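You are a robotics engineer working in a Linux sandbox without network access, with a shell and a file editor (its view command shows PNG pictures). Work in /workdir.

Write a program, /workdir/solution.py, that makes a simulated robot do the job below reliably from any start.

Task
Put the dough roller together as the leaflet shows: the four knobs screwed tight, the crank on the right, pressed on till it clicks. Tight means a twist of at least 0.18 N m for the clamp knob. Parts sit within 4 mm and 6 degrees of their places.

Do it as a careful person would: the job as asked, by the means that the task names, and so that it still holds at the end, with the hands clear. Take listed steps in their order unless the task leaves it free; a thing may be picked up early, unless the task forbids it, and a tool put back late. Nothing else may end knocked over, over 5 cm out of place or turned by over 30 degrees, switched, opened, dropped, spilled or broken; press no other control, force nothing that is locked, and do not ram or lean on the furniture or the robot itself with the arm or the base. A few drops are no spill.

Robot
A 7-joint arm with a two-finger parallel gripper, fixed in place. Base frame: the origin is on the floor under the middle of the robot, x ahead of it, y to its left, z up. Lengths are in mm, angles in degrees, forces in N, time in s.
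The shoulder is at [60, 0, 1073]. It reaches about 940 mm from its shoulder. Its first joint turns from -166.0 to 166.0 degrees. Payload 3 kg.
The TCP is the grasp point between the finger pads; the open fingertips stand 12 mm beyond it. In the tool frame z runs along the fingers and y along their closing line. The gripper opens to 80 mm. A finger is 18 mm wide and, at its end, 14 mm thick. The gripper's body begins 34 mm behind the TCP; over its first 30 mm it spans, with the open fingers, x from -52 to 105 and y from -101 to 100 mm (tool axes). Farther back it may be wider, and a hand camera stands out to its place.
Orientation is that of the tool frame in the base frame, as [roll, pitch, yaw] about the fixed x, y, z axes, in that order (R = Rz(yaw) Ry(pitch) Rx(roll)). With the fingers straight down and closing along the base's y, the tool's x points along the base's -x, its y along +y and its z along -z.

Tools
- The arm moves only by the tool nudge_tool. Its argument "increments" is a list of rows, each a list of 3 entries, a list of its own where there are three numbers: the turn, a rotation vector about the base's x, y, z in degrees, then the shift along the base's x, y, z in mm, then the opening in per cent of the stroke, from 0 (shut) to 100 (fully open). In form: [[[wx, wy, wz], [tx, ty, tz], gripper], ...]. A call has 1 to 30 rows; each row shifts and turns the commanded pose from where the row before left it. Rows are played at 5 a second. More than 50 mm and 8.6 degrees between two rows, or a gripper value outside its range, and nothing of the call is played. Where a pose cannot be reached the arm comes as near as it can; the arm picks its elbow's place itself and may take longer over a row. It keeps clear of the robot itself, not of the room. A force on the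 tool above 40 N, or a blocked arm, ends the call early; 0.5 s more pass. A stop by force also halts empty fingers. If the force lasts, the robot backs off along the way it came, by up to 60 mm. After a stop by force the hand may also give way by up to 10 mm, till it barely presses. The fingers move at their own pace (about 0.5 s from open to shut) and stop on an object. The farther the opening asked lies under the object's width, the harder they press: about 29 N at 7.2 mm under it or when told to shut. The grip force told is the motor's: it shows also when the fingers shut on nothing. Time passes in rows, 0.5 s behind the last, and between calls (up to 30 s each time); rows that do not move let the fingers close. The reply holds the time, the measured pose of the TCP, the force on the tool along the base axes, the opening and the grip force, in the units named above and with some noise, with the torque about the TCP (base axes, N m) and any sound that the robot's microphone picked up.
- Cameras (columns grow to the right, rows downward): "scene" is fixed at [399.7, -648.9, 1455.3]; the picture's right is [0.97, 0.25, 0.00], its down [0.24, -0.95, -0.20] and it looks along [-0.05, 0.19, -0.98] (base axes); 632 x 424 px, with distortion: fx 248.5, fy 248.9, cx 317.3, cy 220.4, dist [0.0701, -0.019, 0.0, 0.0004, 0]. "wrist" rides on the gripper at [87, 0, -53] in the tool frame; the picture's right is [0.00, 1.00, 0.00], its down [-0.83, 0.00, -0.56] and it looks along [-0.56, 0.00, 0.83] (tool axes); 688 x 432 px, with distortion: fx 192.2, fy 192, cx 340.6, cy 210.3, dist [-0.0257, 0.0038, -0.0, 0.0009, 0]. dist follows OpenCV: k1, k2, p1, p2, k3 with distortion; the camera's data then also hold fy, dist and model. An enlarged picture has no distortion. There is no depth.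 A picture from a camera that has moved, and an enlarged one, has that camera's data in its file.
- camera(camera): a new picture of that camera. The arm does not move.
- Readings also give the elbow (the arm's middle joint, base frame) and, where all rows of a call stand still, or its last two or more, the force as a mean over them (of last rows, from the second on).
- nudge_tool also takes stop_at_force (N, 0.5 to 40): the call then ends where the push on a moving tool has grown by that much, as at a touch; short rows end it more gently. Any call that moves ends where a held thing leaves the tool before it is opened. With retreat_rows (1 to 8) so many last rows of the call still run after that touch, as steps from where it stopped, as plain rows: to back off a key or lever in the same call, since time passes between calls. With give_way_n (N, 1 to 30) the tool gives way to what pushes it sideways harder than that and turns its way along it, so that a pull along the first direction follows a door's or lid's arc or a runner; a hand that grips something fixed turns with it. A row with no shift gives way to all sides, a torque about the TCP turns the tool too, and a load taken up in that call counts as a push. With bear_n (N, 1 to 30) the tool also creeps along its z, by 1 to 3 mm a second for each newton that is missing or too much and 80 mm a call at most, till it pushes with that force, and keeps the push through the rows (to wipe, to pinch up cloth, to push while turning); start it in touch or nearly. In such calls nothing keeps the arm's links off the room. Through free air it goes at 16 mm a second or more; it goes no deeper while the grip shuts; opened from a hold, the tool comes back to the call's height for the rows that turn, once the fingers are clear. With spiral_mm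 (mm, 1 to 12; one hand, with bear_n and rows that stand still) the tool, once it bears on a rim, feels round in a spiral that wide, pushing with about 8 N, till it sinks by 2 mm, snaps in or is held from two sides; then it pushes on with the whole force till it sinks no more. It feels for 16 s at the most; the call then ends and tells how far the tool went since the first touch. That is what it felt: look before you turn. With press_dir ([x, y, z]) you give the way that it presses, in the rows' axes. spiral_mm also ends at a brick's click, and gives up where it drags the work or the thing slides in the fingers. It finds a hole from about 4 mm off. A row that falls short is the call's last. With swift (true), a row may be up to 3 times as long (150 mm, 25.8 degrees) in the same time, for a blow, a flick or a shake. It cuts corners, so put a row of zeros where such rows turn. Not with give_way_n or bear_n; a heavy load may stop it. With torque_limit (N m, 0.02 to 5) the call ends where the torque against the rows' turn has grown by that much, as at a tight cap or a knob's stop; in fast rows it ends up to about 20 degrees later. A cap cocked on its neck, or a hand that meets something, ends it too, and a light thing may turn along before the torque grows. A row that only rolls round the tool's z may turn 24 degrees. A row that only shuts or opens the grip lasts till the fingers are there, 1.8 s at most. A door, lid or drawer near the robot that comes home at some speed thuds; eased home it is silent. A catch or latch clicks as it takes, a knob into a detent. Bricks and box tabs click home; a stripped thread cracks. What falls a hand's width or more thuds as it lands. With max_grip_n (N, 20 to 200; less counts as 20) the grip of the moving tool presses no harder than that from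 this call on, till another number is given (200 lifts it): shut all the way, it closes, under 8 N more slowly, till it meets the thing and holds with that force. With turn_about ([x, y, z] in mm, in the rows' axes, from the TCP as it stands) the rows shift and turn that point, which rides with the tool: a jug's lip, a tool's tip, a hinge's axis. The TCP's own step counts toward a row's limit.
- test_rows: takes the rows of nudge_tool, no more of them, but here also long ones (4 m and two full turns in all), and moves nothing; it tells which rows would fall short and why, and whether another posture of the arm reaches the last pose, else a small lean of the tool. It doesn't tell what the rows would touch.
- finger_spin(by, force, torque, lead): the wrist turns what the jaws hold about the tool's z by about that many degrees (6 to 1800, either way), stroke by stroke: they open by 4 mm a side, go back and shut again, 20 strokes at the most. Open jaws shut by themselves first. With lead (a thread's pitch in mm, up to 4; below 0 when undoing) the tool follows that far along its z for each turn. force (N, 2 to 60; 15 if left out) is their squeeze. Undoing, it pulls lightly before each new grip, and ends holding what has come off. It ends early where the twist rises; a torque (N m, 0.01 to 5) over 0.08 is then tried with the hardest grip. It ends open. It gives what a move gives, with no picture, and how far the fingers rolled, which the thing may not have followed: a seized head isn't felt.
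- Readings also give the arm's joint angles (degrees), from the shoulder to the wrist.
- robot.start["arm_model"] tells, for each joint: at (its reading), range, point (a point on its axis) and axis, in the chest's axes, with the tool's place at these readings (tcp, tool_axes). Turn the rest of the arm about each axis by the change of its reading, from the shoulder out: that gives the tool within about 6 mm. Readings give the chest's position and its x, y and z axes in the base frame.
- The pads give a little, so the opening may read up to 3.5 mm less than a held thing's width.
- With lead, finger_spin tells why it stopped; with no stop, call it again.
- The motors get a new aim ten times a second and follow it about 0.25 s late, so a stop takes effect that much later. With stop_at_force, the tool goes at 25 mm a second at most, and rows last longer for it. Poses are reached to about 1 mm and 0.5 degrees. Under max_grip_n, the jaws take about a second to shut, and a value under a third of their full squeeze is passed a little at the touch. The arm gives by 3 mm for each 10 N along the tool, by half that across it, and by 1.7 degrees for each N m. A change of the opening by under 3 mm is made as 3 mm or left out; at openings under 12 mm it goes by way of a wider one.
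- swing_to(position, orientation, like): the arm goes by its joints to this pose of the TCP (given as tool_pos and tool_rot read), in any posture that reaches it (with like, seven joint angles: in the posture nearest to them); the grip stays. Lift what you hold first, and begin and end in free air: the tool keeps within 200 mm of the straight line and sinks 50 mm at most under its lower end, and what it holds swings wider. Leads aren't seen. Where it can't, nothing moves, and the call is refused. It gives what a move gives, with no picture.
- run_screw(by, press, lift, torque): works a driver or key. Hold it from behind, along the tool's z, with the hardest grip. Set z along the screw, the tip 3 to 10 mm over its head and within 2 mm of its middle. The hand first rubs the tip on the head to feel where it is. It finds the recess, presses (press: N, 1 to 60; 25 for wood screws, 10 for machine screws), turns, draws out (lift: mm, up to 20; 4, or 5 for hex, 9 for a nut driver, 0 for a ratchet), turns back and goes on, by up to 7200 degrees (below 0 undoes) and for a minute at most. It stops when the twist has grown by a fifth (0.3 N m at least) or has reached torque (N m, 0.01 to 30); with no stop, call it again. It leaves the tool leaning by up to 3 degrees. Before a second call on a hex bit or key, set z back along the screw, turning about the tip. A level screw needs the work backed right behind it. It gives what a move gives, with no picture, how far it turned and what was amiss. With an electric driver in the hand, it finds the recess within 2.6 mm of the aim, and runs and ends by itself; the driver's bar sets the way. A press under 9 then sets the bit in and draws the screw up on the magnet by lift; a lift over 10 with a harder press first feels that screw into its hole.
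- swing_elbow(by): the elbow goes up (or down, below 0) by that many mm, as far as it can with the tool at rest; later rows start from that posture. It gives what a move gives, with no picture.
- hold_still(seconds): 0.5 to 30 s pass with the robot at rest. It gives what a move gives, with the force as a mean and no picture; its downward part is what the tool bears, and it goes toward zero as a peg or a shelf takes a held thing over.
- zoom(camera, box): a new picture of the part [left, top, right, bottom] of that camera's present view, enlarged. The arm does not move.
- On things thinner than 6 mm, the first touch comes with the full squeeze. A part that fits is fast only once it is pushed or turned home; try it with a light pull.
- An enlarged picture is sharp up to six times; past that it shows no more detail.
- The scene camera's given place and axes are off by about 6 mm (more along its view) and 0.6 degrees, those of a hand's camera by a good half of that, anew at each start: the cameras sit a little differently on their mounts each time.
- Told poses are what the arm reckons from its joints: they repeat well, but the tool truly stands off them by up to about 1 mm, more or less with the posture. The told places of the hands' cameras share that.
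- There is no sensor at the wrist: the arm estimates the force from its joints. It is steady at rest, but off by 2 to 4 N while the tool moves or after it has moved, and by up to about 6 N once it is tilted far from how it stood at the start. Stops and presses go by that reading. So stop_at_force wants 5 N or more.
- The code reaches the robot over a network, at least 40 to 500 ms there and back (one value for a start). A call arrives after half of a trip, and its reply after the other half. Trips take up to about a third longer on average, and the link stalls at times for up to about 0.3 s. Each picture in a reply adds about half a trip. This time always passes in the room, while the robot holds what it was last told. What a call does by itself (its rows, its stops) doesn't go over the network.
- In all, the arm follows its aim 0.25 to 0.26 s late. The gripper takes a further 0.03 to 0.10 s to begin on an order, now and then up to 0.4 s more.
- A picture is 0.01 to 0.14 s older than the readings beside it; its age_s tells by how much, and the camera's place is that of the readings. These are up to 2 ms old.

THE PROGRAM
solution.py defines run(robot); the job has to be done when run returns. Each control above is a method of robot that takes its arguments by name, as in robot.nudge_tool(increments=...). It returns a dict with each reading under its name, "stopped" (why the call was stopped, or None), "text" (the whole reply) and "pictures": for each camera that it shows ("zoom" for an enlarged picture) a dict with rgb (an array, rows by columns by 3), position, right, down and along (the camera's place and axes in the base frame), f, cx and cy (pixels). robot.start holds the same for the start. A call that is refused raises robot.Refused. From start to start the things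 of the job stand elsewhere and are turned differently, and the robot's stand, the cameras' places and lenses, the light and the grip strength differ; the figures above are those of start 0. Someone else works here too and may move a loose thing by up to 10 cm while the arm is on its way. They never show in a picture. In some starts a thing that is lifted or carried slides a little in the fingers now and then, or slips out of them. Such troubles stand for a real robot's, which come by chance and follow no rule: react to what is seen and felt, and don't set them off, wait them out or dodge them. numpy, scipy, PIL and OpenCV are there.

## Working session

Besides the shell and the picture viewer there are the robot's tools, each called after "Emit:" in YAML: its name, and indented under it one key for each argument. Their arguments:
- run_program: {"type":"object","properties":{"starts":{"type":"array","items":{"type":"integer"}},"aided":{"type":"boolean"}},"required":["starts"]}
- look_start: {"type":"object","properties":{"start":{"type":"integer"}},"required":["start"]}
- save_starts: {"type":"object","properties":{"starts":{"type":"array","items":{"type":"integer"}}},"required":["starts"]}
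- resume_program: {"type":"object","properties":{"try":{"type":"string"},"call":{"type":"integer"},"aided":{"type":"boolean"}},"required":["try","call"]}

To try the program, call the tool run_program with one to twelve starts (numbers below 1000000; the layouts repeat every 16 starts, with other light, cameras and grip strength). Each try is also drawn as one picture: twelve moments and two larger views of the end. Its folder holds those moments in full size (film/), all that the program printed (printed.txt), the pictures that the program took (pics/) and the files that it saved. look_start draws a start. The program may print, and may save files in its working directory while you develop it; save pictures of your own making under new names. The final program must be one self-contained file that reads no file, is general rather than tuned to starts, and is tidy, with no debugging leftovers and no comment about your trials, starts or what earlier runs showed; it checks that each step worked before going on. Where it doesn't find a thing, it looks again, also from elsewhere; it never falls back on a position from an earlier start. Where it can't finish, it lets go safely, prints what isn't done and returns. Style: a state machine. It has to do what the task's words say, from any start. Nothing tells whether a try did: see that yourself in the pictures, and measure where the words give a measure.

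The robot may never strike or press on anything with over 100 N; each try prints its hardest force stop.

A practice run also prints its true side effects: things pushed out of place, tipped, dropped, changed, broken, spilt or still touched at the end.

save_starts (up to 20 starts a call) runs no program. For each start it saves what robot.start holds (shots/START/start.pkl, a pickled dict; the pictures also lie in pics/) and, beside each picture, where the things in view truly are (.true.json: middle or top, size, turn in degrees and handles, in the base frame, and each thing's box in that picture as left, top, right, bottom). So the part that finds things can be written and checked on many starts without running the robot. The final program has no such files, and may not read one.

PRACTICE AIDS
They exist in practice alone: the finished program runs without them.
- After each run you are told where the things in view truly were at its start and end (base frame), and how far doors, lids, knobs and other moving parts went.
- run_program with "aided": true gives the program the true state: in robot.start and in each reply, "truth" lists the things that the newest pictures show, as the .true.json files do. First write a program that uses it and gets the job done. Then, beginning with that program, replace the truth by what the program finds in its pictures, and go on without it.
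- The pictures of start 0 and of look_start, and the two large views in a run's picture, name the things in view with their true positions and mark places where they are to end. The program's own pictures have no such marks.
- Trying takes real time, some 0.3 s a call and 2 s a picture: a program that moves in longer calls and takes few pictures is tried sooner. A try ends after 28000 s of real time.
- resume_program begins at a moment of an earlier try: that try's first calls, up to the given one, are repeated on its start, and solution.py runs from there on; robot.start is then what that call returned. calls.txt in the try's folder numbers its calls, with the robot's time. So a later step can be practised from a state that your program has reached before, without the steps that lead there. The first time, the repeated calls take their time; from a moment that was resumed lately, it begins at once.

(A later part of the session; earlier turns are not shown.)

Emit:
run_program:
  starts: [88,77,81,95,91,78,92,74,80,82,85,86]

```text
start 88: the program ran to its end; ended at 1410 s after 519 calls; force stops 0; side effects: none; picture: runs/062_start88/film.png
truly, at the start (base frame, mm): roller frame middle [127.0, 584.0, 812.0], turned 164.0 degrees; drive roller middle [-100.0, 591.0, 768.0], turned -12.0 degrees; plain roller middle [-180.0, 599.0, 768.0], turned -12.0 degrees; tall bearing block middle [485.0, 716.0, 769.0], turned -155.0 degrees; top bearing block middle [377.0, 496.0, 758.0], turned -166.0 degrees; tall bearing block middle [372.0, 676.0, 769.0], turned -65.0 degrees; top bearing block middle [412.0, 581.0, 758.0], turned 63.0 degrees; clamp knob middle [481.0, 505.0, 758.0], turned -2.0 degrees; clamp knob middle [535.0, 504.0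, 758.0], turned -2.0 degrees; clamp knob middle [490.0, 607.0, 758.0], turned 81.0 degrees; clamp knob middle [537.0, 562.0, 758.0], turned -2.0 degrees; crank middle [551.0, 675.0, 755.0], turned -100.0 degrees; roller cradle middle [-140.0, 600.0, 747.0], turned -12.0 degrees
truly, at the end (base frame, mm): roller frame middle [127.0, 583.0, 812.0], turned 165.0 degrees; drive roller middle [119.0, 585.0, 815.0], turned -106.0 degrees; plain roller middle [127.0, 584.0, 857.0], turned 74.0 degrees; tall bearing block middle [211.0, 560.0, 836.0], turned -15.0 degrees; top bearing block middle [43.0, 607.0, 867.0], turned 165.0 degrees; tall bearing block middle [43.0, 607.0, 836.0], turned -15.0 degrees; top bearing block middle [212.0, 560.0, 867.0], turned -15.0 degrees; clamp knob middle [219.0, 586.0, 887.0], turned -49.0 degrees; clamp knob middle [205.0, 534.0, 887.0], turned 19.0 degrees; clamp knob middle [49.0, 633.0, 887.0], turned -27.0 degrees; clamp knob middle [35.0, 581.0, 887.0], turned 12.0 degrees; crank middle [-6.0, 620.0, 788.0], turned 69.0 degrees; leaflet middle [222.0, 993.0, 873.0], turned -1.0 degrees; roller cradle middle [-140.0, 600.0, 747.0], turned -12.0 degrees
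truly, parts that move: kitchen light switch slides from 0 (shut) to 4 (open) mm: -0 at the start, -0 to -0 on the way, -0 at the end
The dough roller is assembled.
cpu 128 wall 2555

start 77: the program ran to its end; ended at 1406 s after 510 calls; force stops 0; side effects: none; picture: runs/062_start77/film.png
truly, at the start (base frame, mm): roller frame middle [22.0, 550.0, 812.0], turned 19.0 degrees; drive roller middle [-218.0, 567.0, 768.0], turned 10.0 degrees; plain roller middle [-295.0, 544.0, 768.0], turned 10.0 degrees; tall bearing block middle [333.0, 589.0, 769.0], turned -116.0 degrees; top bearing block middle [280.0, 500.0, 758.0], turned 0.0 degrees; tall bearing block middle [368.0, 677.0, 769.0], turned 140.0 degrees; top bearing block middle [331.0, 448.0, 758.0], turned 7.0 degrees; clamp knob middle [412.0, 461.0, 758.0], turned 70.0 degrees; clamp knob middle [474.0, 454.0, 751.0], turned 132.0 degrees; clamp knob middle [335.0, 518.0, 758.0], turned -79.0 degrees; clamp knob middle [455.0, 530.0, 758.0], turned 110.0 degrees; crank middle [461.0, 604.0, 755.0], turned -76.0 degrees; parts board middle [360.0, 560.0, 751.0], turned 0.0 degrees
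truly, at the end (base frame, mm): roller frame middle [22.0, 550.0, 812.0], turned 19.0 degrees; drive roller middle [30.0, 552.0, 815.0], turned 109.0 degrees; plain roller middle [22.0, 550.0, 857.0], turned 109.0 degrees; tall bearing block middle [106.0, 578.0, 836.0], turned -161.0 degrees; top bearing block middle [106.0, 578.0, 867.0], turned 18.0 degrees; tall bearing block middle [-61.0, 522.0, 836.0], turned 18.0 degrees; top bearing block middle [-61.0, 522.0, 867.0], turned 18.0 degrees; clamp knob middle [115.0, 552.0, 887.0], turned 23.0 degrees; clamp knob middle [97.0, 603.0, 887.0], turned 98.0 degrees; clamp knob middle [-52.0, 496.0, 887.0], turned 81.0 degrees; clamp knob middle [-70.0, 547.0, 887.0], turned 52.0 degrees; crank middle [152.0, 597.0, 788.0], turned 109.0 degrees; leaflet middle [106.0, 929.0, 873.0], turned -3.0 degrees; roller cradle middle [-258.0, 561.0, 747.0], turned 10.0 degrees
The dough roller is assembled.
cpu 137 wall 2391

start 81: the program ran to its end; ended at 1587 s after 566 calls; force stops 0; side effects: none; picture: runs/062_start81/film.png
truly, at the start (base frame, mm): roller frame middle [152.0, 430.0, 812.0], turned -19.0 degrees; drive roller middle [-149.0, 499.0, 768.0], turned 15.0 degrees; plain roller middle [-224.0, 470.0, 768.0], turned 15.0 degrees; tall bearing block middle [388.0, 593.0, 761.0], turned 84.0 degrees; top bearing block middle [443.0, 506.0, 758.0], turned 25.0 degrees; tall bearing block middle [338.0, 481.0, 769.0], turned 143.0 degrees; top bearing block middle [384.0, 381.0, 758.0], turned 167.0 degrees; clamp knob middle [446.0, 358.0, 758.0], turned 4.0 degrees; clamp knob middle [513.0, 341.0, 758.0], turned -72.0 degrees; clamp knob middle [438.0, 431.0, 758.0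], turned -95.0 degrees; clamp knob middle [496.0, 420.0, 758.0], turned 4.0 degrees; crank middle [532.0, 549.0, 752.0], turned 135.0 degrees; parts board middle [413.0, 451.0, 751.0], turned 4.0 degrees; leaflet middle [43.0, 839.0, 873.0], turned -2.0 degrees
truly, at the end (base frame, mm): roller frame middle [152.0, 430.0, 812.0], turned -19.0 degrees; drive roller middle [159.0, 428.0, 815.0], turned 71.0 degrees; plain roller middle [152.0, 430.0, 857.0], turned 71.0 degrees; tall bearing block middle [235.0, 401.0, 836.0], turned 161.0 degrees; top bearing block middle [69.0, 459.0, 867.0], turned -19.0 degrees; tall bearing block middle [68.0, 458.0, 836.0], turned -19.0 degrees; top bearing block middle [235.0, 401.0, 867.0], turned 161.0 degrees; clamp knob middle [244.0, 427.0, 887.0], turned 14.0 degrees; clamp knob middle [77.0, 484.0, 887.0], turned -60.0 degrees; clamp knob middle [227.0, 376.0, 887.0], turned 74.0 degrees; clamp knob middle [60.0, 433.0, 887.0], turned -76.0 degrees; crank middle [282.0, 386.0, 788.0], turned -124.0 degrees; leaflet middle [43.0, 839.0, 873.0], turned -2.0 degrees; parts board middle [413.0, 451.0, 751.0], turned 4.0 degrees
truly, parts that move: kitchen light switch slides from 0 (shut) to 4 (open) mm: -0 at the start, -0 to -0 on the way, -0 at the end
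Setback: the top block isn't home
Setback: the knob didn't catch the thread
Setback: the knob didn't catch the thread
The dough roller is assembled.
cpu 149 wall 2669

start 95: the program ran to its end; ended at 1543 s after 532 calls; force stops 0; side effects: none; picture: runs/062_start95/film.png
truly, at the start (base frame, mm): roller frame middle [362.0, 421.0, 812.0], turned -28.0 degrees; drive roller middle [202.0, 636.0, 768.0], turned -44.0 degrees; plain roller middle [138.0, 684.0, 768.0], turned -44.0 degrees; tall bearing block middle [592.0, 334.0, 769.0], turned -70.0 degrees; top bearing block middle [499.0, 265.0, 758.0], turned -124.0 degrees; tall bearing block middle [704.0, 307.0, 748.0], turned -126.0 degrees; top bearing block middle [520.0, 187.0, 758.0], turned -45.0 degrees; clamp knob middle [531.0, 127.0, 758.0], turned -45.0 degrees; clamp knob middle [569.0, 88.0, 758.0], turned -45.0 degrees; clamp knob middle [572.0, 168.0, 758.0], turned -45.0 degrees; clamp knob middle [626.0, 145.0, 758.0], turned 12.0 degrees; crank middle [747.0, 205.0, 752.0], turned 88.0 degrees; roller cradle middle [173.0, 664.0, 747.0], turned -44.0 degrees; parts board middle [580.0, 212.0, 751.0], turned -45.0 degrees; leaflet middle [621.0, 721.0, 873.0], turned -34.0 degrees
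truly, at the end (base frame, mm): roller frame middle [361.0, 420.0, 812.0], turned -28.0 degrees; drive roller middle [368.0, 416.0, 815.0], turned 62.0 degrees; plain roller middle [361.0, 421.0, 857.0], turned 62.0 degrees; tall bearing block middle [283.0, 461.0, 836.0], turned 152.0 degrees; top bearing block middle [439.0, 379.0, 867.0], turned -28.0 degrees; tall bearing block middle [439.0, 378.0, 836.0], turned 152.0 degrees; top bearing block middle [283.0, 462.0, 867.0], turned -28.0 degrees; clamp knob middle [426.0, 354.0, 887.0], turned 10.0 degrees; clamp knob middle [271.0, 437.0, 887.0], turned 39.0 degrees; clamp knob middle [296.0, 485.0, 887.0], turned 40.0 degrees; clamp knob middle [451.0, 402.0, 887.0], turned -8.0 degrees; crank middle [485.0, 358.0, 788.0], turned 62.0 degrees; leaflet middle [621.0, 721.0, 873.0], turned -34.0 degrees; roller cradle middle [173.0, 664.0, 747.0], turned -44.0 degrees
truly, parts that move: kitchen light switch slides from 0 (shut) to 4 (open) mm: -0 at the start, -0 to -0 on the way, -0 at the end
The dough roller is assembled.
cpu 127 wall 2647

start 91: the program ran to its end; ended at 1386 s after 533 calls; force stops 0; side effects: none; picture: runs/062_start91/film.png
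truly, at the start (base frame, mm): roller frame middle [242.0, 550.0, 812.0], turned 19.0 degrees; drive roller middle [101.0, 817.0, 768.0], turned -29.0 degrees; plain roller middle [27.0, 847.0, 768.0], turned -29.0 degrees; tall bearing block middle [477.0, 515.0, 769.0], turned -9.0 degrees; top bearing block middle [375.0, 403.0, 758.0], turned -45.0 degrees; tall bearing block middle [499.0, 449.0, 769.0], turned -45.0 degrees; top bearing block middle [448.0, 383.0, 758.0], turned 83.0 degrees; clamp knob middle [425.0, 303.0, 758.0], turned -45.0 degrees; clamp knob middle [483.0, 288.0, 758.0], turned 127.0 degrees; clamp knob middle [524.0, 404.0, 758.0], turned -19.0 degrees; clamp knob middle [594.0, 328.0, 750.0], turned -145.0 degrees; crank middle [613.0, 411.0, 759.0], turned 130.0 degrees; parts board middle [474.0, 389.0, 751.0], turned -45.0 degrees
truly, at the end (base frame, mm): roller frame middle [242.0, 550.0, 812.0], turned 20.0 degrees; drive roller middle [250.0, 553.0, 815.0], turned 110.0 degrees; plain roller middle [242.0, 550.0, 857.0], turned 110.0 degrees; tall bearing block middle [159.0, 520.0, 836.0], turned 20.0 degrees; top bearing block middle [325.0, 579.0, 867.0], turned 20.0 degrees; tall bearing block middle [325.0, 580.0, 836.0], turned -160.0 degrees; top bearing block middle [159.0, 521.0, 867.0], turned -160.0 degrees; clamp knob middle [168.0, 495.0, 887.0], turned -156.0 degrees; clamp knob middle [334.0, 554.0, 887.0], turned 23.0 degrees; clamp knob middle [316.0, 605.0, 887.0], turned -43.0 degrees; clamp knob middle [150.0, 546.0, 887.0], turned -173.0 degrees; crank middle [372.0, 599.0, 788.0], turned 110.0 degrees; leaflet middle [573.0, 827.0, 873.0], turned -51.0 degrees; roller cradle middle [67.0, 837.0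, 747.0], turned -29.0 degrees
Setback: the top block isn't home
The dough roller is assembled.
cpu 129 wall 2401

start 78: the program ran to its end; ended at 1380 s after 531 calls; force stops 0; side effects: none; picture: runs/062_start78/film.png
truly, at the start (base frame, mm): roller frame middle [292.0, 405.0, 812.0], turned -44.0 degrees; drive roller middle [161.0, 588.0, 768.0], turned -64.0 degrees; plain roller middle [118.0, 656.0, 768.0], turned -64.0 degrees; tall bearing block middle [530.0, 276.0, 769.0], turned -45.0 degrees; top bearing block middle [637.0, 303.0, 750.0], turned 71.0 degrees; tall bearing block middle [569.0, 237.0, 769.0], turned -45.0 degrees; top bearing block middle [435.0, 199.0, 758.0], turned 126.0 degrees; clamp knob middle [496.0, 91.0, 758.0], turned -45.0 degrees; clamp knob middle [534.0, 53.0, 758.0], turned -45.0 degrees; clamp knob middle [537.0, 132.0, 758.0], turned -45.0 degrees; clamp knob middle [608.0, 69.0, 750.0], turned 65.0 degrees; crank middle [614.0, 150.0, 759.0], turned -76.0 degrees; leaflet middle [631.0, 630.0, 873.0], turned -44.0 degrees; parts board middle [544.0, 177.0, 751.0], turned -45.0 degrees
truly, at the end (base frame, mm): roller frame middle [292.0, 405.0, 812.0], turned -44.0 degrees; drive roller middle [298.0, 400.0, 815.0], turned 46.0 degrees; plain roller middle [292.0, 406.0, 857.0], turned -134.0 degrees; tall bearing block middle [229.0, 466.0, 836.0], turned 136.0 degrees; top bearing block middle [229.0, 466.0, 867.0], turned 136.0 degrees; tall bearing block middle [356.0, 344.0, 836.0], turned -44.0 degrees; top bearing block middle [356.0, 344.0, 867.0], turned 136.0 degrees; clamp knob middle [210.0, 447.0, 887.0], turned -8.0 degrees; clamp knob middle [374.0, 363.0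, 887.0], turned -11.0 degrees; clamp knob middle [248.0, 486.0, 887.0], turned -46.0 degrees; clamp knob middle [337.0, 324.0, 887.0], turned 10.0 degrees; crank middle [394.0, 312.0, 788.0], turned 46.0 degrees; leaflet middle [631.0, 630.0, 873.0], turned -44.0 degrees; roller cradle middle [144.0, 625.0, 747.0], turned -64.0 degrees
Setback: the top block isn't home
The dough roller is assembled.
cpu 133 wall 2453

start 92: the program ran to its end; ended at 1676 s after 621 calls; force stops 0; side effects: none; picture: runs/062_start92/film.png
truly, at the start (base frame, mm): roller frame middle [383.0, 530.0, 812.0], turned -34.0 degrees; drive roller middle [231.0, 684.0, 768.0], turned -41.0 degrees; plain roller middle [165.0, 730.0, 768.0], turned -41.0 degrees; tall bearing block middle [684.0, 457.0, 761.0], turned 41.0 degrees; top bearing block middle [493.0, 282.0, 758.0], turned -38.0 degrees; tall bearing block middle [675.0, 364.0, 769.0], turned -100.0 degrees; top bearing block middle [602.0, 430.0, 758.0], turned -66.0 degrees; clamp knob middle [583.0, 263.0, 758.0], turned -35.0 degrees; clamp knob middle [651.0, 175.0, 750.0], turned -7.0 degrees; clamp knob middle [576.0, 326.0, 758.0], turned 83.0 degrees; clamp knob middle [650.0, 252.0, 758.0], turned 43.0 degrees; crank middle [745.0, 281.0, 756.0], turned -117.0 degrees
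truly, at the end (base frame, mm): roller frame middle [382.0, 529.0, 812.0], turned -34.0 degrees; drive roller middle [389.0, 525.0, 815.0], turned -124.0 degrees; plain roller middle [382.0, 530.0, 857.0], turned 56.0 degrees; tall bearing block middle [455.0, 479.0, 836.0], turned 146.0 degrees; top bearing block middle [454.0, 480.0, 867.0], turned -34.0 degrees; tall bearing block middle [310.0, 579.0, 836.0], turned -34.0 degrees; top bearing block middle [310.0, 579.0, 867.0], turned -34.0 degrees; clamp knob middle [294.0, 557.0, 887.0], turned 24.0 degrees; clamp knob middle [325.0, 602.0, 887.0], turned 103.0 degrees; clamp knob middle [439.0, 457.0, 887.0], turned -77.0 degrees; clamp knob middle [470.0, 502.0, 887.0], turned 82.0 degrees; crank middle [496.0, 452.0, 788.0], turned 57.0 degrees; leaflet middle [574.0, 888.0, 873.0], turned -44.0 degrees; roller cradle middle [202.0, 711.0, 747.0], turned -41.0 degrees
truly, parts that move: kitchen light switch slides from 0 (shut) to 4 (open) mm: -0 at the start, -0 to -0 on the way, -0 at the end
Setback: the frame can't be measured
Setback: the top block isn't home
Setback: the top block has moved
Setback: the top block isn't home
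Setback: the crank has slipped out of the fingers
The dough roller is assembled.
cpu 176 wall 2695

start 74: the program ran to its end; ended at 1465 s after 516 calls; force stops 0; side effects: none; picture: runs/062_start74/film.png
truly, at the start (base frame, mm): roller frame middle [347.0, 467.0, 812.0], turned -50.0 degrees; drive roller middle [177.0, 647.0, 768.0], turned -54.0 degrees; plain roller middle [123.0, 706.0, 768.0], turned -54.0 degrees; tall bearing block middle [567.0, 317.0, 769.0], turned -22.0 degrees; top bearing block middle [445.0, 262.0, 758.0], turned -45.0 degrees; tall bearing block middle [609.0, 390.0, 761.0], turned 56.0 degrees; top bearing block middle [464.0, 228.0, 758.0], turned 142.0 degrees; clamp knob middle [481.0, 170.0, 758.0], turned -49.0 degrees; clamp knob middle [534.0, 124.0, 758.0], turned -45.0 degrees; clamp knob middle [588.0, 245.0, 758.0], turned 126.0 degrees; clamp knob middle [661.0, 181.0, 750.0], turned -45.0 degrees; crank middle [638.0, 235.0, 784.0], turned 45.0 degrees; parts board middle [544.0, 248.0, 751.0], turned -45.0 degrees
truly, at the end (base frame, mm): roller frame middle [346.0, 466.0, 812.0], turned -50.0 degrees; drive roller middle [351.0, 460.0, 815.0], turned 40.0 degrees; plain roller middle [346.0, 466.0, 857.0], turned -140.0 degrees; tall bearing block middle [402.0, 398.0, 836.0], turned -51.0 degrees; top bearing block middle [402.0, 398.0, 867.0], turned 129.0 degrees; tall bearing block middle [290.0, 534.0, 836.0], turned -50.0 degrees; top bearing block middle [290.0, 533.0, 867.0], turned 130.0 degrees; clamp knob middle [423.0, 416.0, 887.0], turned -4.0 degrees; clamp knob middle [270.0, 517.0, 887.0], turned -136.0 degrees; clamp knob middle [382.0, 381.0, 887.0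], turned 87.0 degrees; clamp knob middle [311.0, 551.0, 887.0], turned -155.0 degrees; crank middle [435.0, 360.0, 788.0], turned 40.0 degrees; leaflet middle [600.0, 746.0, 873.0], turned -35.0 degrees; roller cradle middle [154.0, 680.0, 747.0], turned -54.0 degrees
truly, parts that move: kitchen light switch slides from 0 (shut) to 4 (open) mm: -0 at the start, -0 to -0 on the way, -0 at the end
The dough roller is assembled.
cpu 133 wall 2627

start 80: the program ran to its end; ended at 1342 s after 510 calls; force stops 0; side effects: none; picture: runs/062_start80/film.png
truly, at the start (base frame, mm): roller frame middle [440.0, -440.0, 812.0], turned -34.0 degrees; drive roller middle [698.0, -292.0, 768.0], turned -124.0 degrees; plain roller middle [735.0, -221.0, 768.0], turned -124.0 degrees; tall bearing block middle [345.0, -602.0, 769.0], turned 80.0 degrees; top bearing block middle [274.0, -528.0, 758.0], turned -141.0 degrees; tall bearing block middle [352.0, -728.0, 769.0], turned 115.0 degrees; top bearing block middle [225.0, -552.0, 758.0], turned -105.0 degrees; clamp knob middle [197.0, -602.0, 758.0], turned -135.0 degrees; clamp knob middle [159.0, -640.0, 758.0], turned -135.0 degrees; clamp knob middle [273.0, -651.0, 758.0], turned -180.0 degrees; clamp knob middle [200.0, -681.0, 758.0], turned -135.0 degrees; crank middle [241.0, -718.0, 759.0], turned 149.0 degrees
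truly, at the end (base frame, mm): roller frame middle [440.0, -440.0, 812.0], turned -34.0 degrees; drive roller middle [446.0, -444.0, 815.0], turned 56.0 degrees; plain roller middle [441.0, -440.0, 857.0], turned 56.0 degrees; tall bearing block middle [513.0, -489.0, 836.0], turned 146.0 degrees; top bearing block middle [367.0, -390.0, 867.0], turned -34.0 degrees; tall bearing block middle [367.0, -391.0, 836.0], turned 146.0 degrees; top bearing block middle [514.0, -489.0, 867.0], turned 146.0 degrees; clamp knob middle [352.0, -413.0, 887.0], turned -59.0 degrees; clamp knob middle [383.0, -368.0, 887.0], turned 31.0 degrees; clamp knob middle [528.0, -467.0, 887.0], turned -132.0 degrees; clamp knob middle [498.0, -512.0, 887.0], turned 130.0 degrees; crank middle [556.0, -514.0, 788.0], turned 56.0 degrees; parts board middle [283.0, -651.0, 751.0], turned -135.0 degrees; leaflet middle [841.0, -607.0, 873.0], turned -135.0 degrees
truly, parts that move: kitchen light switch slides from 0 (shut) to 4 (open) mm: -0 at the start, -0 to -0 on the way, -0 at the end
The dough roller is assembled.
cpu 129 wall 2367

start 82: the program ran to its end; ended at 1456 s after 552 calls; force stops 0; side effects: none; picture: runs/062_start82/film.png
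truly, at the start (base frame, mm): roller frame middle [440.0, 429.0, 812.0], turned -48.0 degrees; drive roller middle [312.0, 633.0, 768.0], turned -42.0 degrees; plain roller middle [246.0, 679.0, 768.0], turned -42.0 degrees; tall bearing block middle [745.0, 264.0, 769.0], turned -44.0 degrees; top bearing block middle [587.0, 262.0, 758.0], turned -45.0 degrees; tall bearing block middle [774.0, 368.0, 766.0], turned -15.0 degrees; top bearing block middle [645.0, 327.0, 758.0], turned -95.0 degrees; clamp knob middle [640.0, 134.0, 758.0], turned -126.0 degrees; clamp knob middle [708.0, 130.0, 758.0], turned -91.0 degrees; clamp knob middle [699.0, 283.0, 758.0], turned -82.0 degrees; clamp knob middle [759.0, 147.0, 750.0], turned 48.0 degrees; crank middle [808.0, 252.0, 759.0], turned -127.0 degrees
truly, at the end (base frame, mm): roller frame middle [440.0, 428.0, 812.0], turned -48.0 degrees; drive roller middle [446.0, 422.0, 815.0], turned 42.0 degrees; plain roller middle [440.0, 429.0, 857.0], turned -138.0 degrees; tall bearing block middle [499.0, 363.0, 836.0], turned 132.0 degrees; top bearing block middle [500.0, 363.0, 867.0], turned -48.0 degrees; tall bearing block middle [381.0, 493.0, 836.0], turned 132.0 degrees; top bearing block middle [381.0, 493.0, 867.0], turned -48.0 degrees; clamp knob middle [401.0, 512.0, 887.0], turned 177.0 degrees; clamp knob middle [519.0, 381.0, 887.0], turned 14.0 degrees; clamp knob middle [479.0, 345.0, 887.0], turned -131.0 degrees; clamp knob middle [361.0, 475.0, 887.0], turned 107.0 degrees; crank middle [535.0, 328.0, 788.0], turned 42.0 degrees; leaflet middle [749.0, 740.0, 873.0], turned -45.0 degrees; roller cradle middle [282.0, 660.0, 747.0], turned -42.0 degrees; parts board middle [686.0, 248.0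, 751.0], turned -45.0 degrees
truly, parts that move: kitchen light switch slides from 0 (shut) to 4 (open) mm: -0 at the start, -0 to -0 on the way, -0 at the end
Setback: the knob has moved
The dough roller is assembled.
cpu 155 wall 2516

start 85: the program ran to its end; ended at 2005 s after 720 calls; force stops 0; side effects: none; picture: runs/062_start85/film.png
truly, at the start (base frame, mm): roller frame middle [620.0, -30.0, 812.0], turned -97.0 degrees; drive roller middle [595.0, 193.0, 768.0], turned -82.0 degrees; plain roller middle [574.0, 271.0, 768.0], turned -82.0 degrees; tall bearing block middle [697.0, -266.0, 769.0], turned -95.0 degrees; top bearing block middle [556.0, -296.0, 758.0], turned -82.0 degrees; tall bearing block middle [658.0, -377.0, 769.0], turned 33.0 degrees; top bearing block middle [618.0, -267.0, 758.0], turned -176.0 degrees; clamp knob middle [509.0, -350.0, 758.0], turned 3.0 degrees; clamp knob middle [515.0, -440.0, 758.0], turned -90.0 degrees; clamp knob middle [573.0, -386.0, 758.0], turned -90.0 degrees; clamp knob middle [625.0, -454.0, 758.0], turned 33.0 degrees; crank middle [720.0, -443.0, 756.0], turned -121.0 degrees; roller cradle middle [590.0, 234.0, 747.0], turned -82.0 degrees
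truly, at the end (base frame, mm): roller frame middle [619.0, -30.0, 812.0], turned -97.0 degrees; drive roller middle [618.0, -38.0, 815.0], turned -6.0 degrees; plain roller middle [619.0, -30.0, 857.0], turned -6.0 degrees; tall bearing block middle [629.0, 57.0, 836.0], turned 84.0 degrees; top bearing block middle [629.0, 57.0, 867.0], turned -97.0 degrees; tall bearing block middle [609.0, -118.0, 836.0], turned 83.0 degrees; top bearing block middle [610.0, -118.0, 867.0], turned -97.0 degrees; clamp knob middle [656.0, 54.0, 887.0], turned -92.0 degrees; clamp knob middle [636.0, -121.0, 887.0], turned 124.0 degrees; clamp knob middle [602.0, 60.0, 887.0], turned -167.0 degrees; clamp knob middle [582.0, -115.0, 887.0], turned 42.0 degrees; crank middle [607.0, -168.0, 788.0], turned -6.0 degrees; leaflet middle [978.0, -88.0, 873.0], turned -90.0 degrees; roller cradle middle [590.0, 233.0, 747.0], turned -82.0 degrees
truly, parts that move: kitchen light switch slides from 0 (shut) to 4 (open) mm: -0 at the start, -0 to -0 on the way, -0 at the end
Setback: the tall block has slipped out of the fingers
Setback: the tall block has slipped out of the fingers
Setback: the tall block has slipped out of the fingers
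Setback: the tall block has slipped out of the fingers
Setback: the knob didn't catch the thread
The dough roller is assembled.
cpu 184 wall 2947

start 86: the program ran to its end; ended at 1406 s after 567 calls; force stops 2, the hardest at 40 N; side effects: none; picture: runs/062_start86/film.png
truly, at the start (base frame, mm): roller frame middle [460.0, -390.0, 812.0], turned -158.0 degrees; drive roller middle [670.0, -260.0, 768.0], turned -133.0 degrees; plain roller middle [717.0, -195.0, 768.0], turned -133.0 degrees; tall bearing block middle [240.0, -657.0, 769.0], turned 40.0 degrees; top bearing block middle [290.0, -530.0, 758.0], turned -96.0 degrees; tall bearing block middle [327.0, -752.0, 765.0], turned 90.0 degrees; top bearing block middle [223.0, -555.0, 758.0], turned -135.0 degrees; clamp knob middle [162.0, -566.0, 758.0], turned -135.0 degrees; clamp knob middle [114.0, -610.0, 758.0], turned -56.0 degrees; clamp knob middle [289.0, -637.0, 758.0], turned 106.0 degrees; clamp knob middle [165.0, -646.0, 758.0], turned -135.0 degrees; crank middle [235.0, -709.0, 784.0], turned -45.0 degrees; parts board middle [247.0, -615.0, 751.0], turned -135.0 degrees
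truly, at the end (base frame, mm): roller frame middle [459.0, -389.0, 812.0], turned -158.0 degrees; drive roller middle [452.0, -392.0, 815.0], turned -68.0 degrees; plain roller middle [460.0, -389.0, 857.0], turned -68.0 degrees; tall bearing block middle [541.0, -357.0, 836.0], turned 21.0 degrees; top bearing block middle [541.0, -357.0, 867.0], turned -158.0 degrees; tall bearing block middle [377.0, -422.0, 836.0], turned -158.0 degrees; top bearing block middle [378.0, -421.0, 867.0], turned 22.0 degrees; clamp knob middle [368.0, -396.0, 887.0], turned 7.0 degrees; clamp knob middle [531.0, -332.0, 887.0], turned -173.0 degrees; clamp knob middle [387.0, -447.0, 887.0], turned 49.0 degrees; clamp knob middle [551.0, -382.0, 887.0], turned -24.0 degrees; crank middle [331.0, -440.0, 788.0], turned -68.0 degrees; leaflet middle [800.0, -594.0, 873.0], turned -141.0 degrees; roller cradle middle [697.0, -232.0, 747.0], turned -132.0 degrees
truly, parts that move: kitchen light switch slides from 0 (shut) to 4 (open) mm: -0 at the start, -0 to -0 on the way, -0 at the end
Setback: the top block isn't home
Setback: the top block isn't home
Setback: the knob didn't catch the thread
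The dough roller is assembled.
cpu 142 wall 2528
```

```bash
cd /workdir && grep -c "refused" runs/062_*/log.txt | tr '\n' ' '; echo; grep -H "refused\|SPOILT\|OFF POST\|BUG\|FOREARM" runs/062_*/log.txt | cut -c1-240; echo; grep -n -B7 -A3 "STOP" runs/062_start86/log.txt | sed "s/{'increments.*} t:/ t:/" | cut -c1-420
```

```text
runs/062_start74/log.txt:0 runs/062_start77/log.txt:0 runs/062_start78/log.txt:0 runs/062_start80/log.txt:0 runs/062_start81/log.txt:0 runs/062_start82/log.txt:0 runs/062_start85/log.txt:0 runs/062_start86/log.txt:1 runs/062_start88/log.txt:0 runs/062_start91/log.txt:0 runs/062_start92/log.txt:0 runs/062_start95/log.txt:1 
runs/062_start74/log.txt:  OFF POSTURE (-7.68 -0.30 41.90 143.39 0.31 36.86 79.00) (23.20 -0.20 11.00 143.20 -0.20 37.10 79.40)
runs/062_start74/log.txt:  OFF POSTURE (-18.60 -0.90 48.23 143.91 0.68 36.48 -23.00) (1.80 -0.70 27.90 143.90 -0.10 36.60 -22.30)
runs/062_start74/log.txt:  OFF POSTURE (23.81 -1.85 -2.03 145.37 0.86 36.68 -95.00) (32.40 -2.00 -10.60 145.50 0.40 36.60 -94.70)
runs/062_start74/log.txt:  OFF POSTURE (18.67 3.46 -4.18 138.50 1.47 38.30 -107.00) (8.00 3.40 6.60 138.60 0.10 38.10 -105.70)
runs/062_start74/log.txt:  OFF POSTURE (73.06 -2.30 -1.66 128.51 -16.04 44.85 59.00) (64.80 -2.30 6.60 128.40 -15.70 44.90 58.60)
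runs/062_start77/log.txt:  OFF POSTURE (113.68 -2.96 -10.59 140.79 -1.20 27.13 1.00) (98.60 -3.00 4.50 140.90 0.70 27.00 -0.50)
runs/062_start77/log.txt:  OFF POSTURE (112.33 -1.46 -5.64 127.56 -16.12 44.96 59.00) (99.00 -1.50 7.60 127.60 -15.40 44.80 58.50)
runs/062_start78/log.txt:  OFF POSTURE (74.75 -2.81 -14.62 124.34 -1.33 33.39 1.00) (65.60 -2.60 -5.50 124.10 -0.40 33.70 0.30)
runs/062_start78/log.txt:  OFF POSTURE (94.98 -3.19 -34.74 142.24 -3.62 40.62 107.00) (84.40 -2.80 -24.20 142.10 -2.20 40.80 106.10)
runs/062_start78/log.txt:  OFF POSTURE (60.33 -0.99 -0.00 142.81 -0.87 38.37 105.00) (84.20 -1.20 -23.90 142.80 -2.00 38.50 105.90)
runs/062_start78/log.txt:  OFF POSTURE (128.58 -0.30 -58.33 136.51 -0.86 43.10 -155.00) (102.90 -0.30 -32.70 136.60 -0.60 42.90 -155.00)
runs/062_start78/log.txt:  OFF POSTURE (38.79 -1.56 25.45 133.72 20.23 51.01 -109.00) (53.10 -1.50 11.30 133.80 19.70 50.80 -108.30)
runs/062_start78/log.txt:  OFF POSTURE (31.42 -1.09 28.81 142.83 1.23 38.02 -77.00) (53.20 -1.00 7.00 142.90 0.50 37.90 -76.70)
runs/062_start78/log.txt:  OFF POSTURE (51.72 2.50 -23.91 137.29 1.16 55.43 -181.00) (35.30 2.30 -7.40 137.20 0.10 55.60 -180.50)
runs/062_start78/log.txt:  OFF POSTURE (8.04 1.61 -1.62 141.08 0.22 37.51 -9.00) (17.00 1.80 -10.50 140.80 0.50 38.00 -9.00)
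runs/062_start78/log.txt:  OFF POSTURE (73.23 0.20 -24.08 139.83 0.15 39.95 -57.00) (35.70 0.30 13.40 139.80 -0.30 39.90 -56.40)
runs/062_start78/log.txt:  OFF POSTURE (52.86 1.75 -3.74 140.45 0.21 37.77 -57.00) (35.70 1.80 13.40 140.40 -0.90 37.70 -55.90)
runs/062_start78/log.txt:  OFF POSTURE (4.01 -1.16 33.73 137.98 21.70 46.56 -111.00) (28.20 -1.00 9.50 138.00 21.10 46.30 -110.50)
runs/062_start80/log.txt:  OFF POSTURE (-49.52 3.65 -2.32 137.46 -0.41 38.62 -107.00) (-57.60 3.60 5.60 137.50 -1.10 38.50 -106.40)
runs/062_start81/log.txt:  OFF POSTURE (62.96 -2.07 3.56 142.65 0.38 39.40 -95.00) (50.30 -2.20 16.40 142.80 1.30 39.10 -95.60)
runs/062_start81/log.txt:  OFF POSTURE (81.75 1.94 6.12 140.49 -1.44 36.62 33.00) (73.20 2.10 14.60 140.40 -1.90 36.80 33.40)
runs/062_start81/log.txt:  FOREARM 29.70 (46.00 35.10 2.40 119.50 -2.30 26.20 -125.10)
runs/062_start82/log.txt:  FOREARM 29.65 (29.10 46.40 0.10 96.50 -0.80 37.40 35.20)
runs/062_start85/log.txt:  OFF POSTURE (1.36 11.85 4.46 120.32 -1.25 47.98 13.00) (-11.10 22.10 2.60 105.30 -0.20 52.00 -3.80)
runs/062_start85/log.txt:  FOREARM 18.79 (-9.80 47.70 1.80 96.30 -2.60 36.60 -153.90)
runs/062_start85/log.txt:  OFF POSTURE (-31.27 2.15 9.55 146.45 -1.18 16.44 1.00) (-18.20 2.20 -3.30 146.30 0.60 16.70 -0.30)
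runs/062_start85/log.txt:  OFF POSTURE (-28.14 4.38 6.24 137.47 -0.85 38.15 -19.00) (-20.00 4.40 -1.90 137.40 0.60 38.20 -20.10)
runs/062_start86/log.txt:  FOREARM 29.03 (-64.50 35.20 -1.80 119.30 2.30 25.40 -62.30)
runs/062_start86/log.txt:  OFF POSTURE (-55.16 4.76 1.85 129.78 -0.21 45.46 -165.00) (-46.50 4.90 -6.90 129.60 0.90 45.70 -165.80)
runs/062_start86/log.txt:swing refused False it found no way there; nothing moved (-64.90 33.10 -10.90 100.40 -7.40 18.70 23.50) (-86.22 18.93 8.26 120.20 61.36 71.92 43.00)
runs/062_start88/log.txt:  OFF POSTURE (80.62 3.90 11.23 124.30 -1.29 36.89 1.00) (89.00 3.80 2.70 124.40 -0.40 36.70 0.30)
runs/062_start91/log.txt:  OFF POSTURE (28.17 1.37 11.71 141.34 -1.27 37.56 -79.00) (49.30 1.50 -9.50 141.40 -0.50 37.40 -79.80)
runs/062_start95/log.txt:  OFF POSTURE (25.43 -1.40 25.51 140.31 21.89 32.57 -65.00) (52.30 -1.40 -1.40 140.50 21.20 32.10 -64.30)
runs/062_start95/log.txt:  OFF POSTURE (59.95 2.80 4.34 132.70 -0.82 44.48 -177.00) (48.00 2.90 16.30 132.70 -1.50 44.50 -176.30)
runs/062_start95/log.txt:swing refused False it found no way there; nothing moved (32.20 24.00 -8.10 107.30 40.20 27.50 118.90) (25.45 23.34 2.39 105.08 45.07 93.30 -139.00)
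runs/062_start95/log.txt:  OFF POSTURE (73.87 0.47 -9.67 139.50 0.34 39.41 -13.00) (48.30 0.40 16.00 139.60 -0.20 39.40 -12.10)
runs/062_start95/log.txt:  OFF POSTURE (66.72 2.17 -2.57 139.91 0.38 37.29 -13.00) (48.20 2.10 16.00 140.00 -1.00 37.30 -12.10)

339-STATE press 430.30 cpu 93 wall 797
340-    call 277
341-  route room 25.00 to [375.4 -423.5 917.9 | 180.0 0.0 -68.2] up 0.00 down 45.71
342-  OFF POSTURE (-55.16 4.76 1.85 129.78 -0.21 45.46 -165.00) (-46.50 4.90 -6.90 129.60 0.90 45.70 -165.80)
343-  fed 16.26 (-1.00 1.00 2.30) stopped in row 6: the force on the tool changed by as much as was asked; the commanded pose now lies on the row's line, as far along as the tool got
344-    feel (0.00 0.00 0.00) (-0.07 -0.32 1.60) (-2.50 1.60 5.90)
345-    feel (0.30 0.66 0.00) (-0.07 -0.32 1.50) (-2.70 -0.50 5.90)
346:  STOP nudge_tool  t: 442.6 | tool_pos: [374.8, -424.0, 903.4] | tool_rot: [-180.0, 0.1, -68.3] | contact_force: [-1.3, 0.2, 0.9] | wrist_torque: [0.0, -0.2, 0.02] | gripper_width: 0.0 | grip_force: 0.0 | joint angles: [-46.5, 11.4, -6.8, 131.5, 2.2, 37.3, -166.6] | elbow: [150.9, -109.9, 1367.0] | joints allow a turn about the tool's z of: [320.0, -40.0] | chest position: [-0.1, 0.1, 1073.1] | chest axes: [[1.0,
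347-    feel (-0.57 -0.52 2.10) (-0.57 -0.52 2.10) (-1.30 0.20 0.90)
348:  STOP nudge_tool  t: 443.9 | tool_pos: [374.9, -423.9, 903.0] | tool_rot: [-180.0, 0.1, -68.3] | contact_force: [-0.3, -1.1, 1.3] | mean force: [-0.92, -0.11, 2.85] | wrist_torque: [0.15, -0.07, 0.24] | gripper_width: 0.0 | grip_force: 0.2 | joint angles: [-46.6, 11.4, -6.8, 131.5, 2.2, 37.3, -166.6] | elbow: [150.9, -109.9, 1367.0] | joints allow a turn about the tool's z of: [320.0, -40.0] | chest position: [-
349-STATE check 445.50 cpu 93 wall 818
350-    call 286
351-  route room 25.00 to [383.5 -383.8 1026.1 | -180.0 -5.0 -97.9] up 0.00 down 0.00
```

```bash
cd /workdir && grep -v "shot\|call\|strayed" runs/062_start85/log.txt | sed -n '/STATE choose/,$p' | sed -n 28,190p | cut -c1-170
```

```text
  examined drive roller s0.76/m569/n2 (-0.65 -0.37 -0.00) 0.79 
STATE done 171.10 cpu 59 wall 408
STATE next_step 171.10 cpu 59 wall 408
STATE choose 171.10 cpu 59 wall 408
  route room 25.00 to [700.4 -278.7 919.3 | 180.0 15.0 -67.7] up 0.00 down 4.80
  route room 25.00 to [683.6 -270.0 919.3 | -180.0 15.0 -157.7] up 4.86 down 4.86
  seen tall block [696.7 -266.1 768.8 | -0.1 -0.2 84.7] s0.95/m404/n2 1.00 
  seen top block [617.6 -267.1 757.8 | -0.1 0.5 3.9] s0.96/m313/n2 0.97 
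  grasp [0.0 0.0 17.0 | 180.0 0.0 90.0] 16 36
STATE pick 183.30 cpu 61 wall 418
  route room 25.00 to [696.5 -266.3 850.8 | 179.8 0.1 174.7] up 4.80 down 73.30
  last look s0.93/m147/n1 (0.27 0.13)  (-23.30 40.00 0.60 93.60 -0.20 46.20 -17.10)
  gripped (-0.52 0.42 0.12) 15.70 of 16
STATE lift 202.20 cpu 61 wall 433
STATE carry 205.90 cpu 61 wall 441
  in hand s0.91/m134/n1 s0.91/m135/n1 moved (0.07 -0.16 0.11 0.30 0.04 -0.19) w 15.70 
  insertion [-88.0 0.0 95.5 | 0.0 0.0 0.0] 0 [629.4 56.9 852.6 | 179.7 0.0 -6.7]
  route room 25.00 to [629.4 56.9 962.0 | 179.7 0.0 -6.7] up 87.29 down 0.00
  HEARD heard: thud
SETBACK the tall block has slipped out of the fingers
STATE recover 208.80 cpu 61 wall 447
STATE next_step 210.10 cpu 61 wall 449
STATE search 210.10 cpu 61 wall 449
  route room 25.00 to [733.3 -173.7 973.7 | -180.0 -25.0 -112.7] up 0.00 down 0.00
  route room 25.00 to [671.7 -321.1 987.7 | -180.0 15.0 -112.7] up 0.00 down 0.00
  seen top block [555.5 -295.8 758.0 | 0.1 -0.5 98.2] s0.91/m337/n2 0.93 
  seen top block [617.4 -266.9 758.0 | -0.2 0.5 3.9] s0.97/m330/n2 0.97 
  seen tall block [657.5 -376.9 768.9 | 0.0 0.2 32.9] s0.93/m273/n2 0.84 
  seen tall block [696.1 -265.5 769.1 | -0.0 -0.4 84.3] s0.96/m363/n2 0.75 
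STATE choose 218.20 cpu 63 wall 460
  route room 25.00 to [649.5 -387.6 918.9 | -180.0 15.0 -122.3] up 0.00 down 5.16
  route room 25.00 to [668.2 -384.9 918.9 | 180.0 15.0 -32.3] up 5.14 down 5.14
  seen tall block [657.8 -377.1 768.9 | 0.0 -0.0 32.9] s0.97/m400/n2 1.00 
  seen top block [617.6 -266.7 757.8 | -0.2 0.5 3.9] s0.93/m360/n2 0.94 
  seen tall block [696.4 -265.5 768.8 | 0.2 -0.5 84.3] s0.90/m336/n2 1.00 
  seen top block [555.7 -296.0 758.1 | -0.4 -1.0 97.9] s0.95/m299/n2 0.99 
  seen crank [763.9 -439.0 754.7 | 90.0 -3.5 -121.5] s0.81/m144/n1 0.96 
  seen knob [572.7 -386.0 757.9 | -0.5 -0.2 0.2] s0.84/m105/n2 0.79 
  seen knob [624.9 -454.1 758.1 | -0.1 0.0 3.2] s0.91/m59/n1 0.85 
  seen knob [513.6 -440.4 757.0 | 1.5 3.1 -6.0] s0.79/m47/n1 0.83 
  seen knob [507.8 -349.8 757.2 | 1.2 1.9 3.0] s0.79/m46/n1 0.77 
  grasp [0.0 0.0 17.0 | 180.0 0.0 90.0] 16 36
STATE pick 228.80 cpu 67 wall 473
  route room 25.00 to [657.8 -377.1 850.9 | 180.0 -0.0 122.9] up 5.22 down 73.11
  last look s0.97/m158/n1 (0.42 0.23)  (-32.40 43.00 0.20 88.00 -0.50 49.20 25.20)
  gripped (0.50 -0.27 -0.59) 15.70 of 16
STATE lift 254.30 cpu 67 wall 495
STATE carry 257.90 cpu 67 wall 502
  in hand s0.98/m152/n1 s0.98/m153/n1 moved (0.14 0.05 0.11 -0.38 -0.39 0.02) w 15.70 
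  insertion [88.0 0.0 95.5 | 0.0 0.0 180.0] 0 [609.6 -117.8 853.3 | -179.6 -0.4 173.5]
  route room 25.00 to [609.6 -117.8 962.7 | -179.6 -0.4 173.5] up 87.21 down 0.00
  frame s0.91/m563/n1 (-0.11 0.14 0.04)  (0.91 0.54 0.54)
STATE align 264.40 cpu 68 wall 518
  route room 25.00 to [609.6 -117.7 931.8 | -179.6 -0.4 173.5] up 0.00 down 16.98
  in hand s0.93/m140/n1 s0.93/m140/n1 moved (0.07 -0.11 -0.04 -0.02 0.02 0.17) w 15.70 
STATE slide_on 270.30 cpu 68 wall 529
  entered -4.27 (-1.00 1.20 -0.50) None
  fed 1.53 (-1.80 0.30 3.10) None
STATE release 278.10 cpu 68 wall 543
STATE check 283.30 cpu 68 wall 550
  route room 25.00 to [681.9 -70.0 959.2 | -180.0 -25.0 -147.1] up 6.19 down 0.00
  route room 25.00 to [598.4 -124.1 985.7 | -180.0 15.0 -147.1] up 0.00 down 0.00
  frame s0.88/m834/n2 (0.11 -0.16 -0.05)  (0.88 0.58 0.88)
  examined tall block s0.95/m216/n2 (-0.20 0.66 0.23) 0.20 
STATE done 292.50 cpu 70 wall 560
STATE next_step 292.50 cpu 70 wall 560
STATE choose 292.50 cpu 70 wall 560
  route room 25.00 to [683.7 -269.5 918.8 | -180.0 15.0 -157.7] up 0.00 down 5.30
  route room 25.00 to [700.5 -278.2 918.8 | 180.0 15.0 -67.7] up 5.47 down 5.30
  seen tall block [696.5 -265.6 768.7 | -0.1 -0.1 84.3] s0.96/m415/n2 0.98 
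  seen top block [617.7 -267.1 757.9 | -0.0 0.5 3.9] s0.96/m317/n2 0.97 
  grasp [0.0 0.0 17.0 | 180.0 0.0 90.0] 16 36
STATE pick 304.00 cpu 71 wall 573
  route room 25.00 to [696.4 -265.8 850.7 | 179.9 0.1 174.3] up 5.22 down 73.30
  last look s0.93/m145/n1 (0.43 0.09)  (-22.60 40.00 0.00 93.50 0.30 46.40 -17.40)
  gripped (-0.38 -0.08 0.31) 15.70 of 16
STATE lift 325.10 cpu 71 wall 591
STATE carry 328.70 cpu 71 wall 599
  in hand s0.91/m134/n1 s0.91/m136/n1 moved (0.19 -0.07 0.23 -0.04 -0.10 0.13) w 15.70 
  insertion [-88.0 0.0 95.5 | 0.0 0.0 180.0] 0 [630.5 56.9 852.5 | -180.0 -0.1 173.6]
  route room 25.00 to [630.5 56.9 961.9 | -180.0 -0.1 173.6] up 87.57 down 0.00
  HEARD heard: thud
  OFF POSTURE (1.36 11.85 4.46 120.32 -1.25 47.98 13.00) (-11.10 22.10 2.60 105.30 -0.20 52.00 -3.80)
SETBACK the tall block has slipped out of the fingers
STATE recover 333.00 cpu 72 wall 608
STATE next_step 334.30 cpu 72 wall 609
STATE search 334.30 cpu 72 wall 609
  route room 25.00 to [682.7 -152.4 988.1 | 180.0 15.0 -98.3] up 0.00 down 0.00
  route room 25.00 to [752.4 -102.5 988.1 | 180.0 15.0 -8.3] up 0.00 down 0.00
  seen top block [616.2 -268.2 756.3 | -0.7 1.7 4.4] s0.94/m185/n1 0.98 
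  seen top block [554.8 -296.9 757.4 | -0.4 0.2 98.6] s0.93/m168/n1 0.84 
  seen knob [572.0 -387.2 757.3 | -0.2 1.1 0.6] s0.85/m56/n1 0.76 
  seen knob [507.5 -351.2 757.2 | 0.3 1.4 -4.4] s0.86/m55/n1 0.88 
  seen knob [513.5 -441.9 757.5 | -2.1 1.8 -26.3] s0.83/m38/n1 0.84 
  seen tall block [721.0 -94.0 747.9 | 9.4 88.7 156.7] s0.91/m371/n2 1.00 
STATE choose 344.10 cpu 74 wall 621
  route room 25.00 to [734.0 -96.9 897.8 | 180.0 15.0 -8.1] up 0.00 down 26.24
  route room 25.00 to [718.0 -107.0 897.8 | -180.0 15.0 -98.1] up 26.56 down 26.24
  seen tall block [721.1 -94.2 748.0 | 52.8 89.5 -159.7] s0.90/m350/n2 1.00 
  grasp [-7.0 0.0 -0.0 | -0.0 90.0 0.0] 76 80.00
STATE pick 357.70 cpu 78 wall 637
  route room 25.00 to [721.7 -93.9 820.0 | 179.6 0.3 -32.5] up 26.32 down 104.25
  last look s0.93/m182/n1 (0.33 0.34)  (-10.80 40.20 3.00 98.50 -3.10 42.00 -153.60)
  gripped (0.25 0.78 0.43) 75.50 of 76
STATE lift 380.90 cpu 78 wall 656
  FOREARM 18.79 (-9.80 47.70 1.80 96.30 -2.60 36.60 -153.90)
STATE carry 384.50 cpu 78 wall 662
  in hand s0.89/m156/n1 s0.89/m156/n1 moved (0.19 0.01 0.15 0.38 0.47 -0.02) w 75.50 
STATE put_down 384.50 cpu 79 wall 664
  route room 25.00 to [539.9 -190.4 790.2 | 180.0 0.0 98.3] up 94.56 down 135.00
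  in hand s0.86/m144/n1 s0.86/m145/n1 moved (-0.06 0.00 3.08 -0.10 -0.14 0.10) w 75.40 
STATE next_step 410.60 cpu 80 wall 699
STATE choose 410.60 cpu 80 wall 699
  route room 25.00 to [536.0 -178.7 897.6 | 180.0 15.0 113.3] up 101.53 down 26.48
  route room 25.00 to [575.3 -270.1 871.0 | 180.0 -25.0 113.3] up 26.69 down 53.76
  seen tall block [540.2 -191.3 748.0 | 178.4 89.8 96.8] s0.89/m317/n2 0.99 
  grasp [-7.0 0.0 -0.0 | -0.0 90.0 0.0] 76 80.00
STATE pick 424.10 cpu 85 wall 717
  route room 25.00 to [540.2 -191.5 820.0 | 180.0 -0.2 98.4] up 54.06 down 104.93
  last look s0.83/m143/n1 (0.13 0.19)  (-18.40 20.90 -3.00 133.60 2.60 25.60 58.00)
  gripped (0.03 -0.24 -0.51) 75.40 of 76
STATE lift 448.80 cpu 86 wall 737
STATE carry 452.50 cpu 86 wall 743
  in hand s0.87/m146/n1 s0.87/m148/n1 moved (0.13 0.04 0.42 0.01 -0.15 0.14) w 75.40 
STATE put_down 452.50 cpu 86 wall 745
  route room 25.00 to [539.8 -190.6 791.0 | 180.0 0.0 98.3] up 44.73 down 85.03
  in hand s0.87/m148/n1 s0.87/m149/n1 moved (0.00 -0.01 -0.00 0.04 -0.15 -0.12) w 75.40 
STATE next_step 471.40 cpu 87 wall 775
STATE choose 471.40 cpu 87 wall 775
  route room 25.00 to [528.3 -184.8 897.7 | 180.0 15.0 158.3] up 103.23 down 26.29
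  OFF POSTURE (-31.27 2.15 9.55 146.45 -1.18 16.44 1.00) (-18.20 2.20 -3.30 146.30 0.60 16.70 -0.30)
  route room 25.00 to [620.8 -221.6 871.2 | 180.0 -25.0 158.3] up 26.99 down 53.58
  seen top block [556.0 -296.4 757.6 | -0.0 0.2 98.2] s0.97/m376/n2 0.86 
  seen tall block [540.5 -190.7 747.8 | 176.2 89.7 94.6] s0.89/m278/n2 0.97 
  seen top block [618.0 -267.1 757.8 | 0.3 0.1 4.3] s0.95/m258/n2 0.76 
  seen knob [508.9 -350.2 757.6 | 0.7 -0.5 4.1] s0.84/m83/n2 0.97 
  seen knob [573.2 -386.3 757.6 | 0.1 -0.2 0.6] s0.90/m59/n1 0.93 
  grasp [-7.0 0.0 -0.0 | 180.0 -90.0 0.0] 76 80.00
STATE pick 486.20 cpu 94 wall 794
  route room 25.00 to [540.5 -191.1 819.8 | -180.0 0.3 -81.6] up 53.56 down 105.15
  last look s0.92/m178/n1 (0.39 0.18)  (-18.90 21.20 -2.50 133.40 2.40 25.80 -122.10)
  gripped (0.14 0.17 0.59) 75.50 of 76
STATE lift 513.80 cpu 94 wall 815
SETBACK the tall block has slipped out of the fingers
STATE recover 517.50 cpu 94 wall 820
STATE next_step 521.20 cpu 94 wall 823
STATE search 521.20 cpu 94 wall 823
  route room 25.00 to [517.2 -246.1 974.6 | -180.0 15.0 -111.6] up 29.93 down 0.00
  route room 25.00 to [596.5 -213.5 974.6 | 180.0 15.0 -21.6] up 0.00 down 0.00
  seen top block [617.5 -267.1 757.8 | -0.1 0.3 3.9] s0.95/m347/n2 0.96 
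  seen top block [555.6 -295.9 758.3 | -0.2 -0.5 98.3] s0.81/m258/n2 0.91 
  seen knob [508.8 -350.0 758.2 | 0.8 -0.0 0.2] s0.90/m66/n1 0.91 
  seen knob [572.4 -386.6 757.5 | -0.3 -0.1 0.8] s0.84/m55/n1 0.95 
  seen tall block [534.8 -185.4 747.9 | 6.1 89.7 93.9] s0.86/m325/n2 1.00 
STATE choose 530.30 cpu 97 wall 834
  route room 25.00 to [546.8 -191.3 897.9 | 180.0 15.0 -21.4] up 0.00 down 26.13
  route room 25.00 to [528.9 -197.4 897.9 | -180.0 15.0 -111.4] up 26.53 down 26.13
  seen tall block [535.0 -185.5 748.1 | -169.2 89.9 -81.5] s0.92/m368/n2 1.00 
  seen top block [555.8 -296.0 758.0 | -0.2 -0.1 98.5] s0.98/m162/n1 0.75 
  grasp [-10.0 14.0 0.0 | 90.0 0.0 90.0] 42.00 62.00
STATE pick 544.20 cpu 103 wall 852
  route room 25.00 to [521.0 -184.9 823.1 | -179.9 0.0 177.8] up 25.80 down 101.00
  OFF POSTURE (-28.14 4.38 6.24 137.47 -0.85 38.15 -19.00) (-20.00 4.40 -1.90 137.40 0.60 38.20 -20.10)
```

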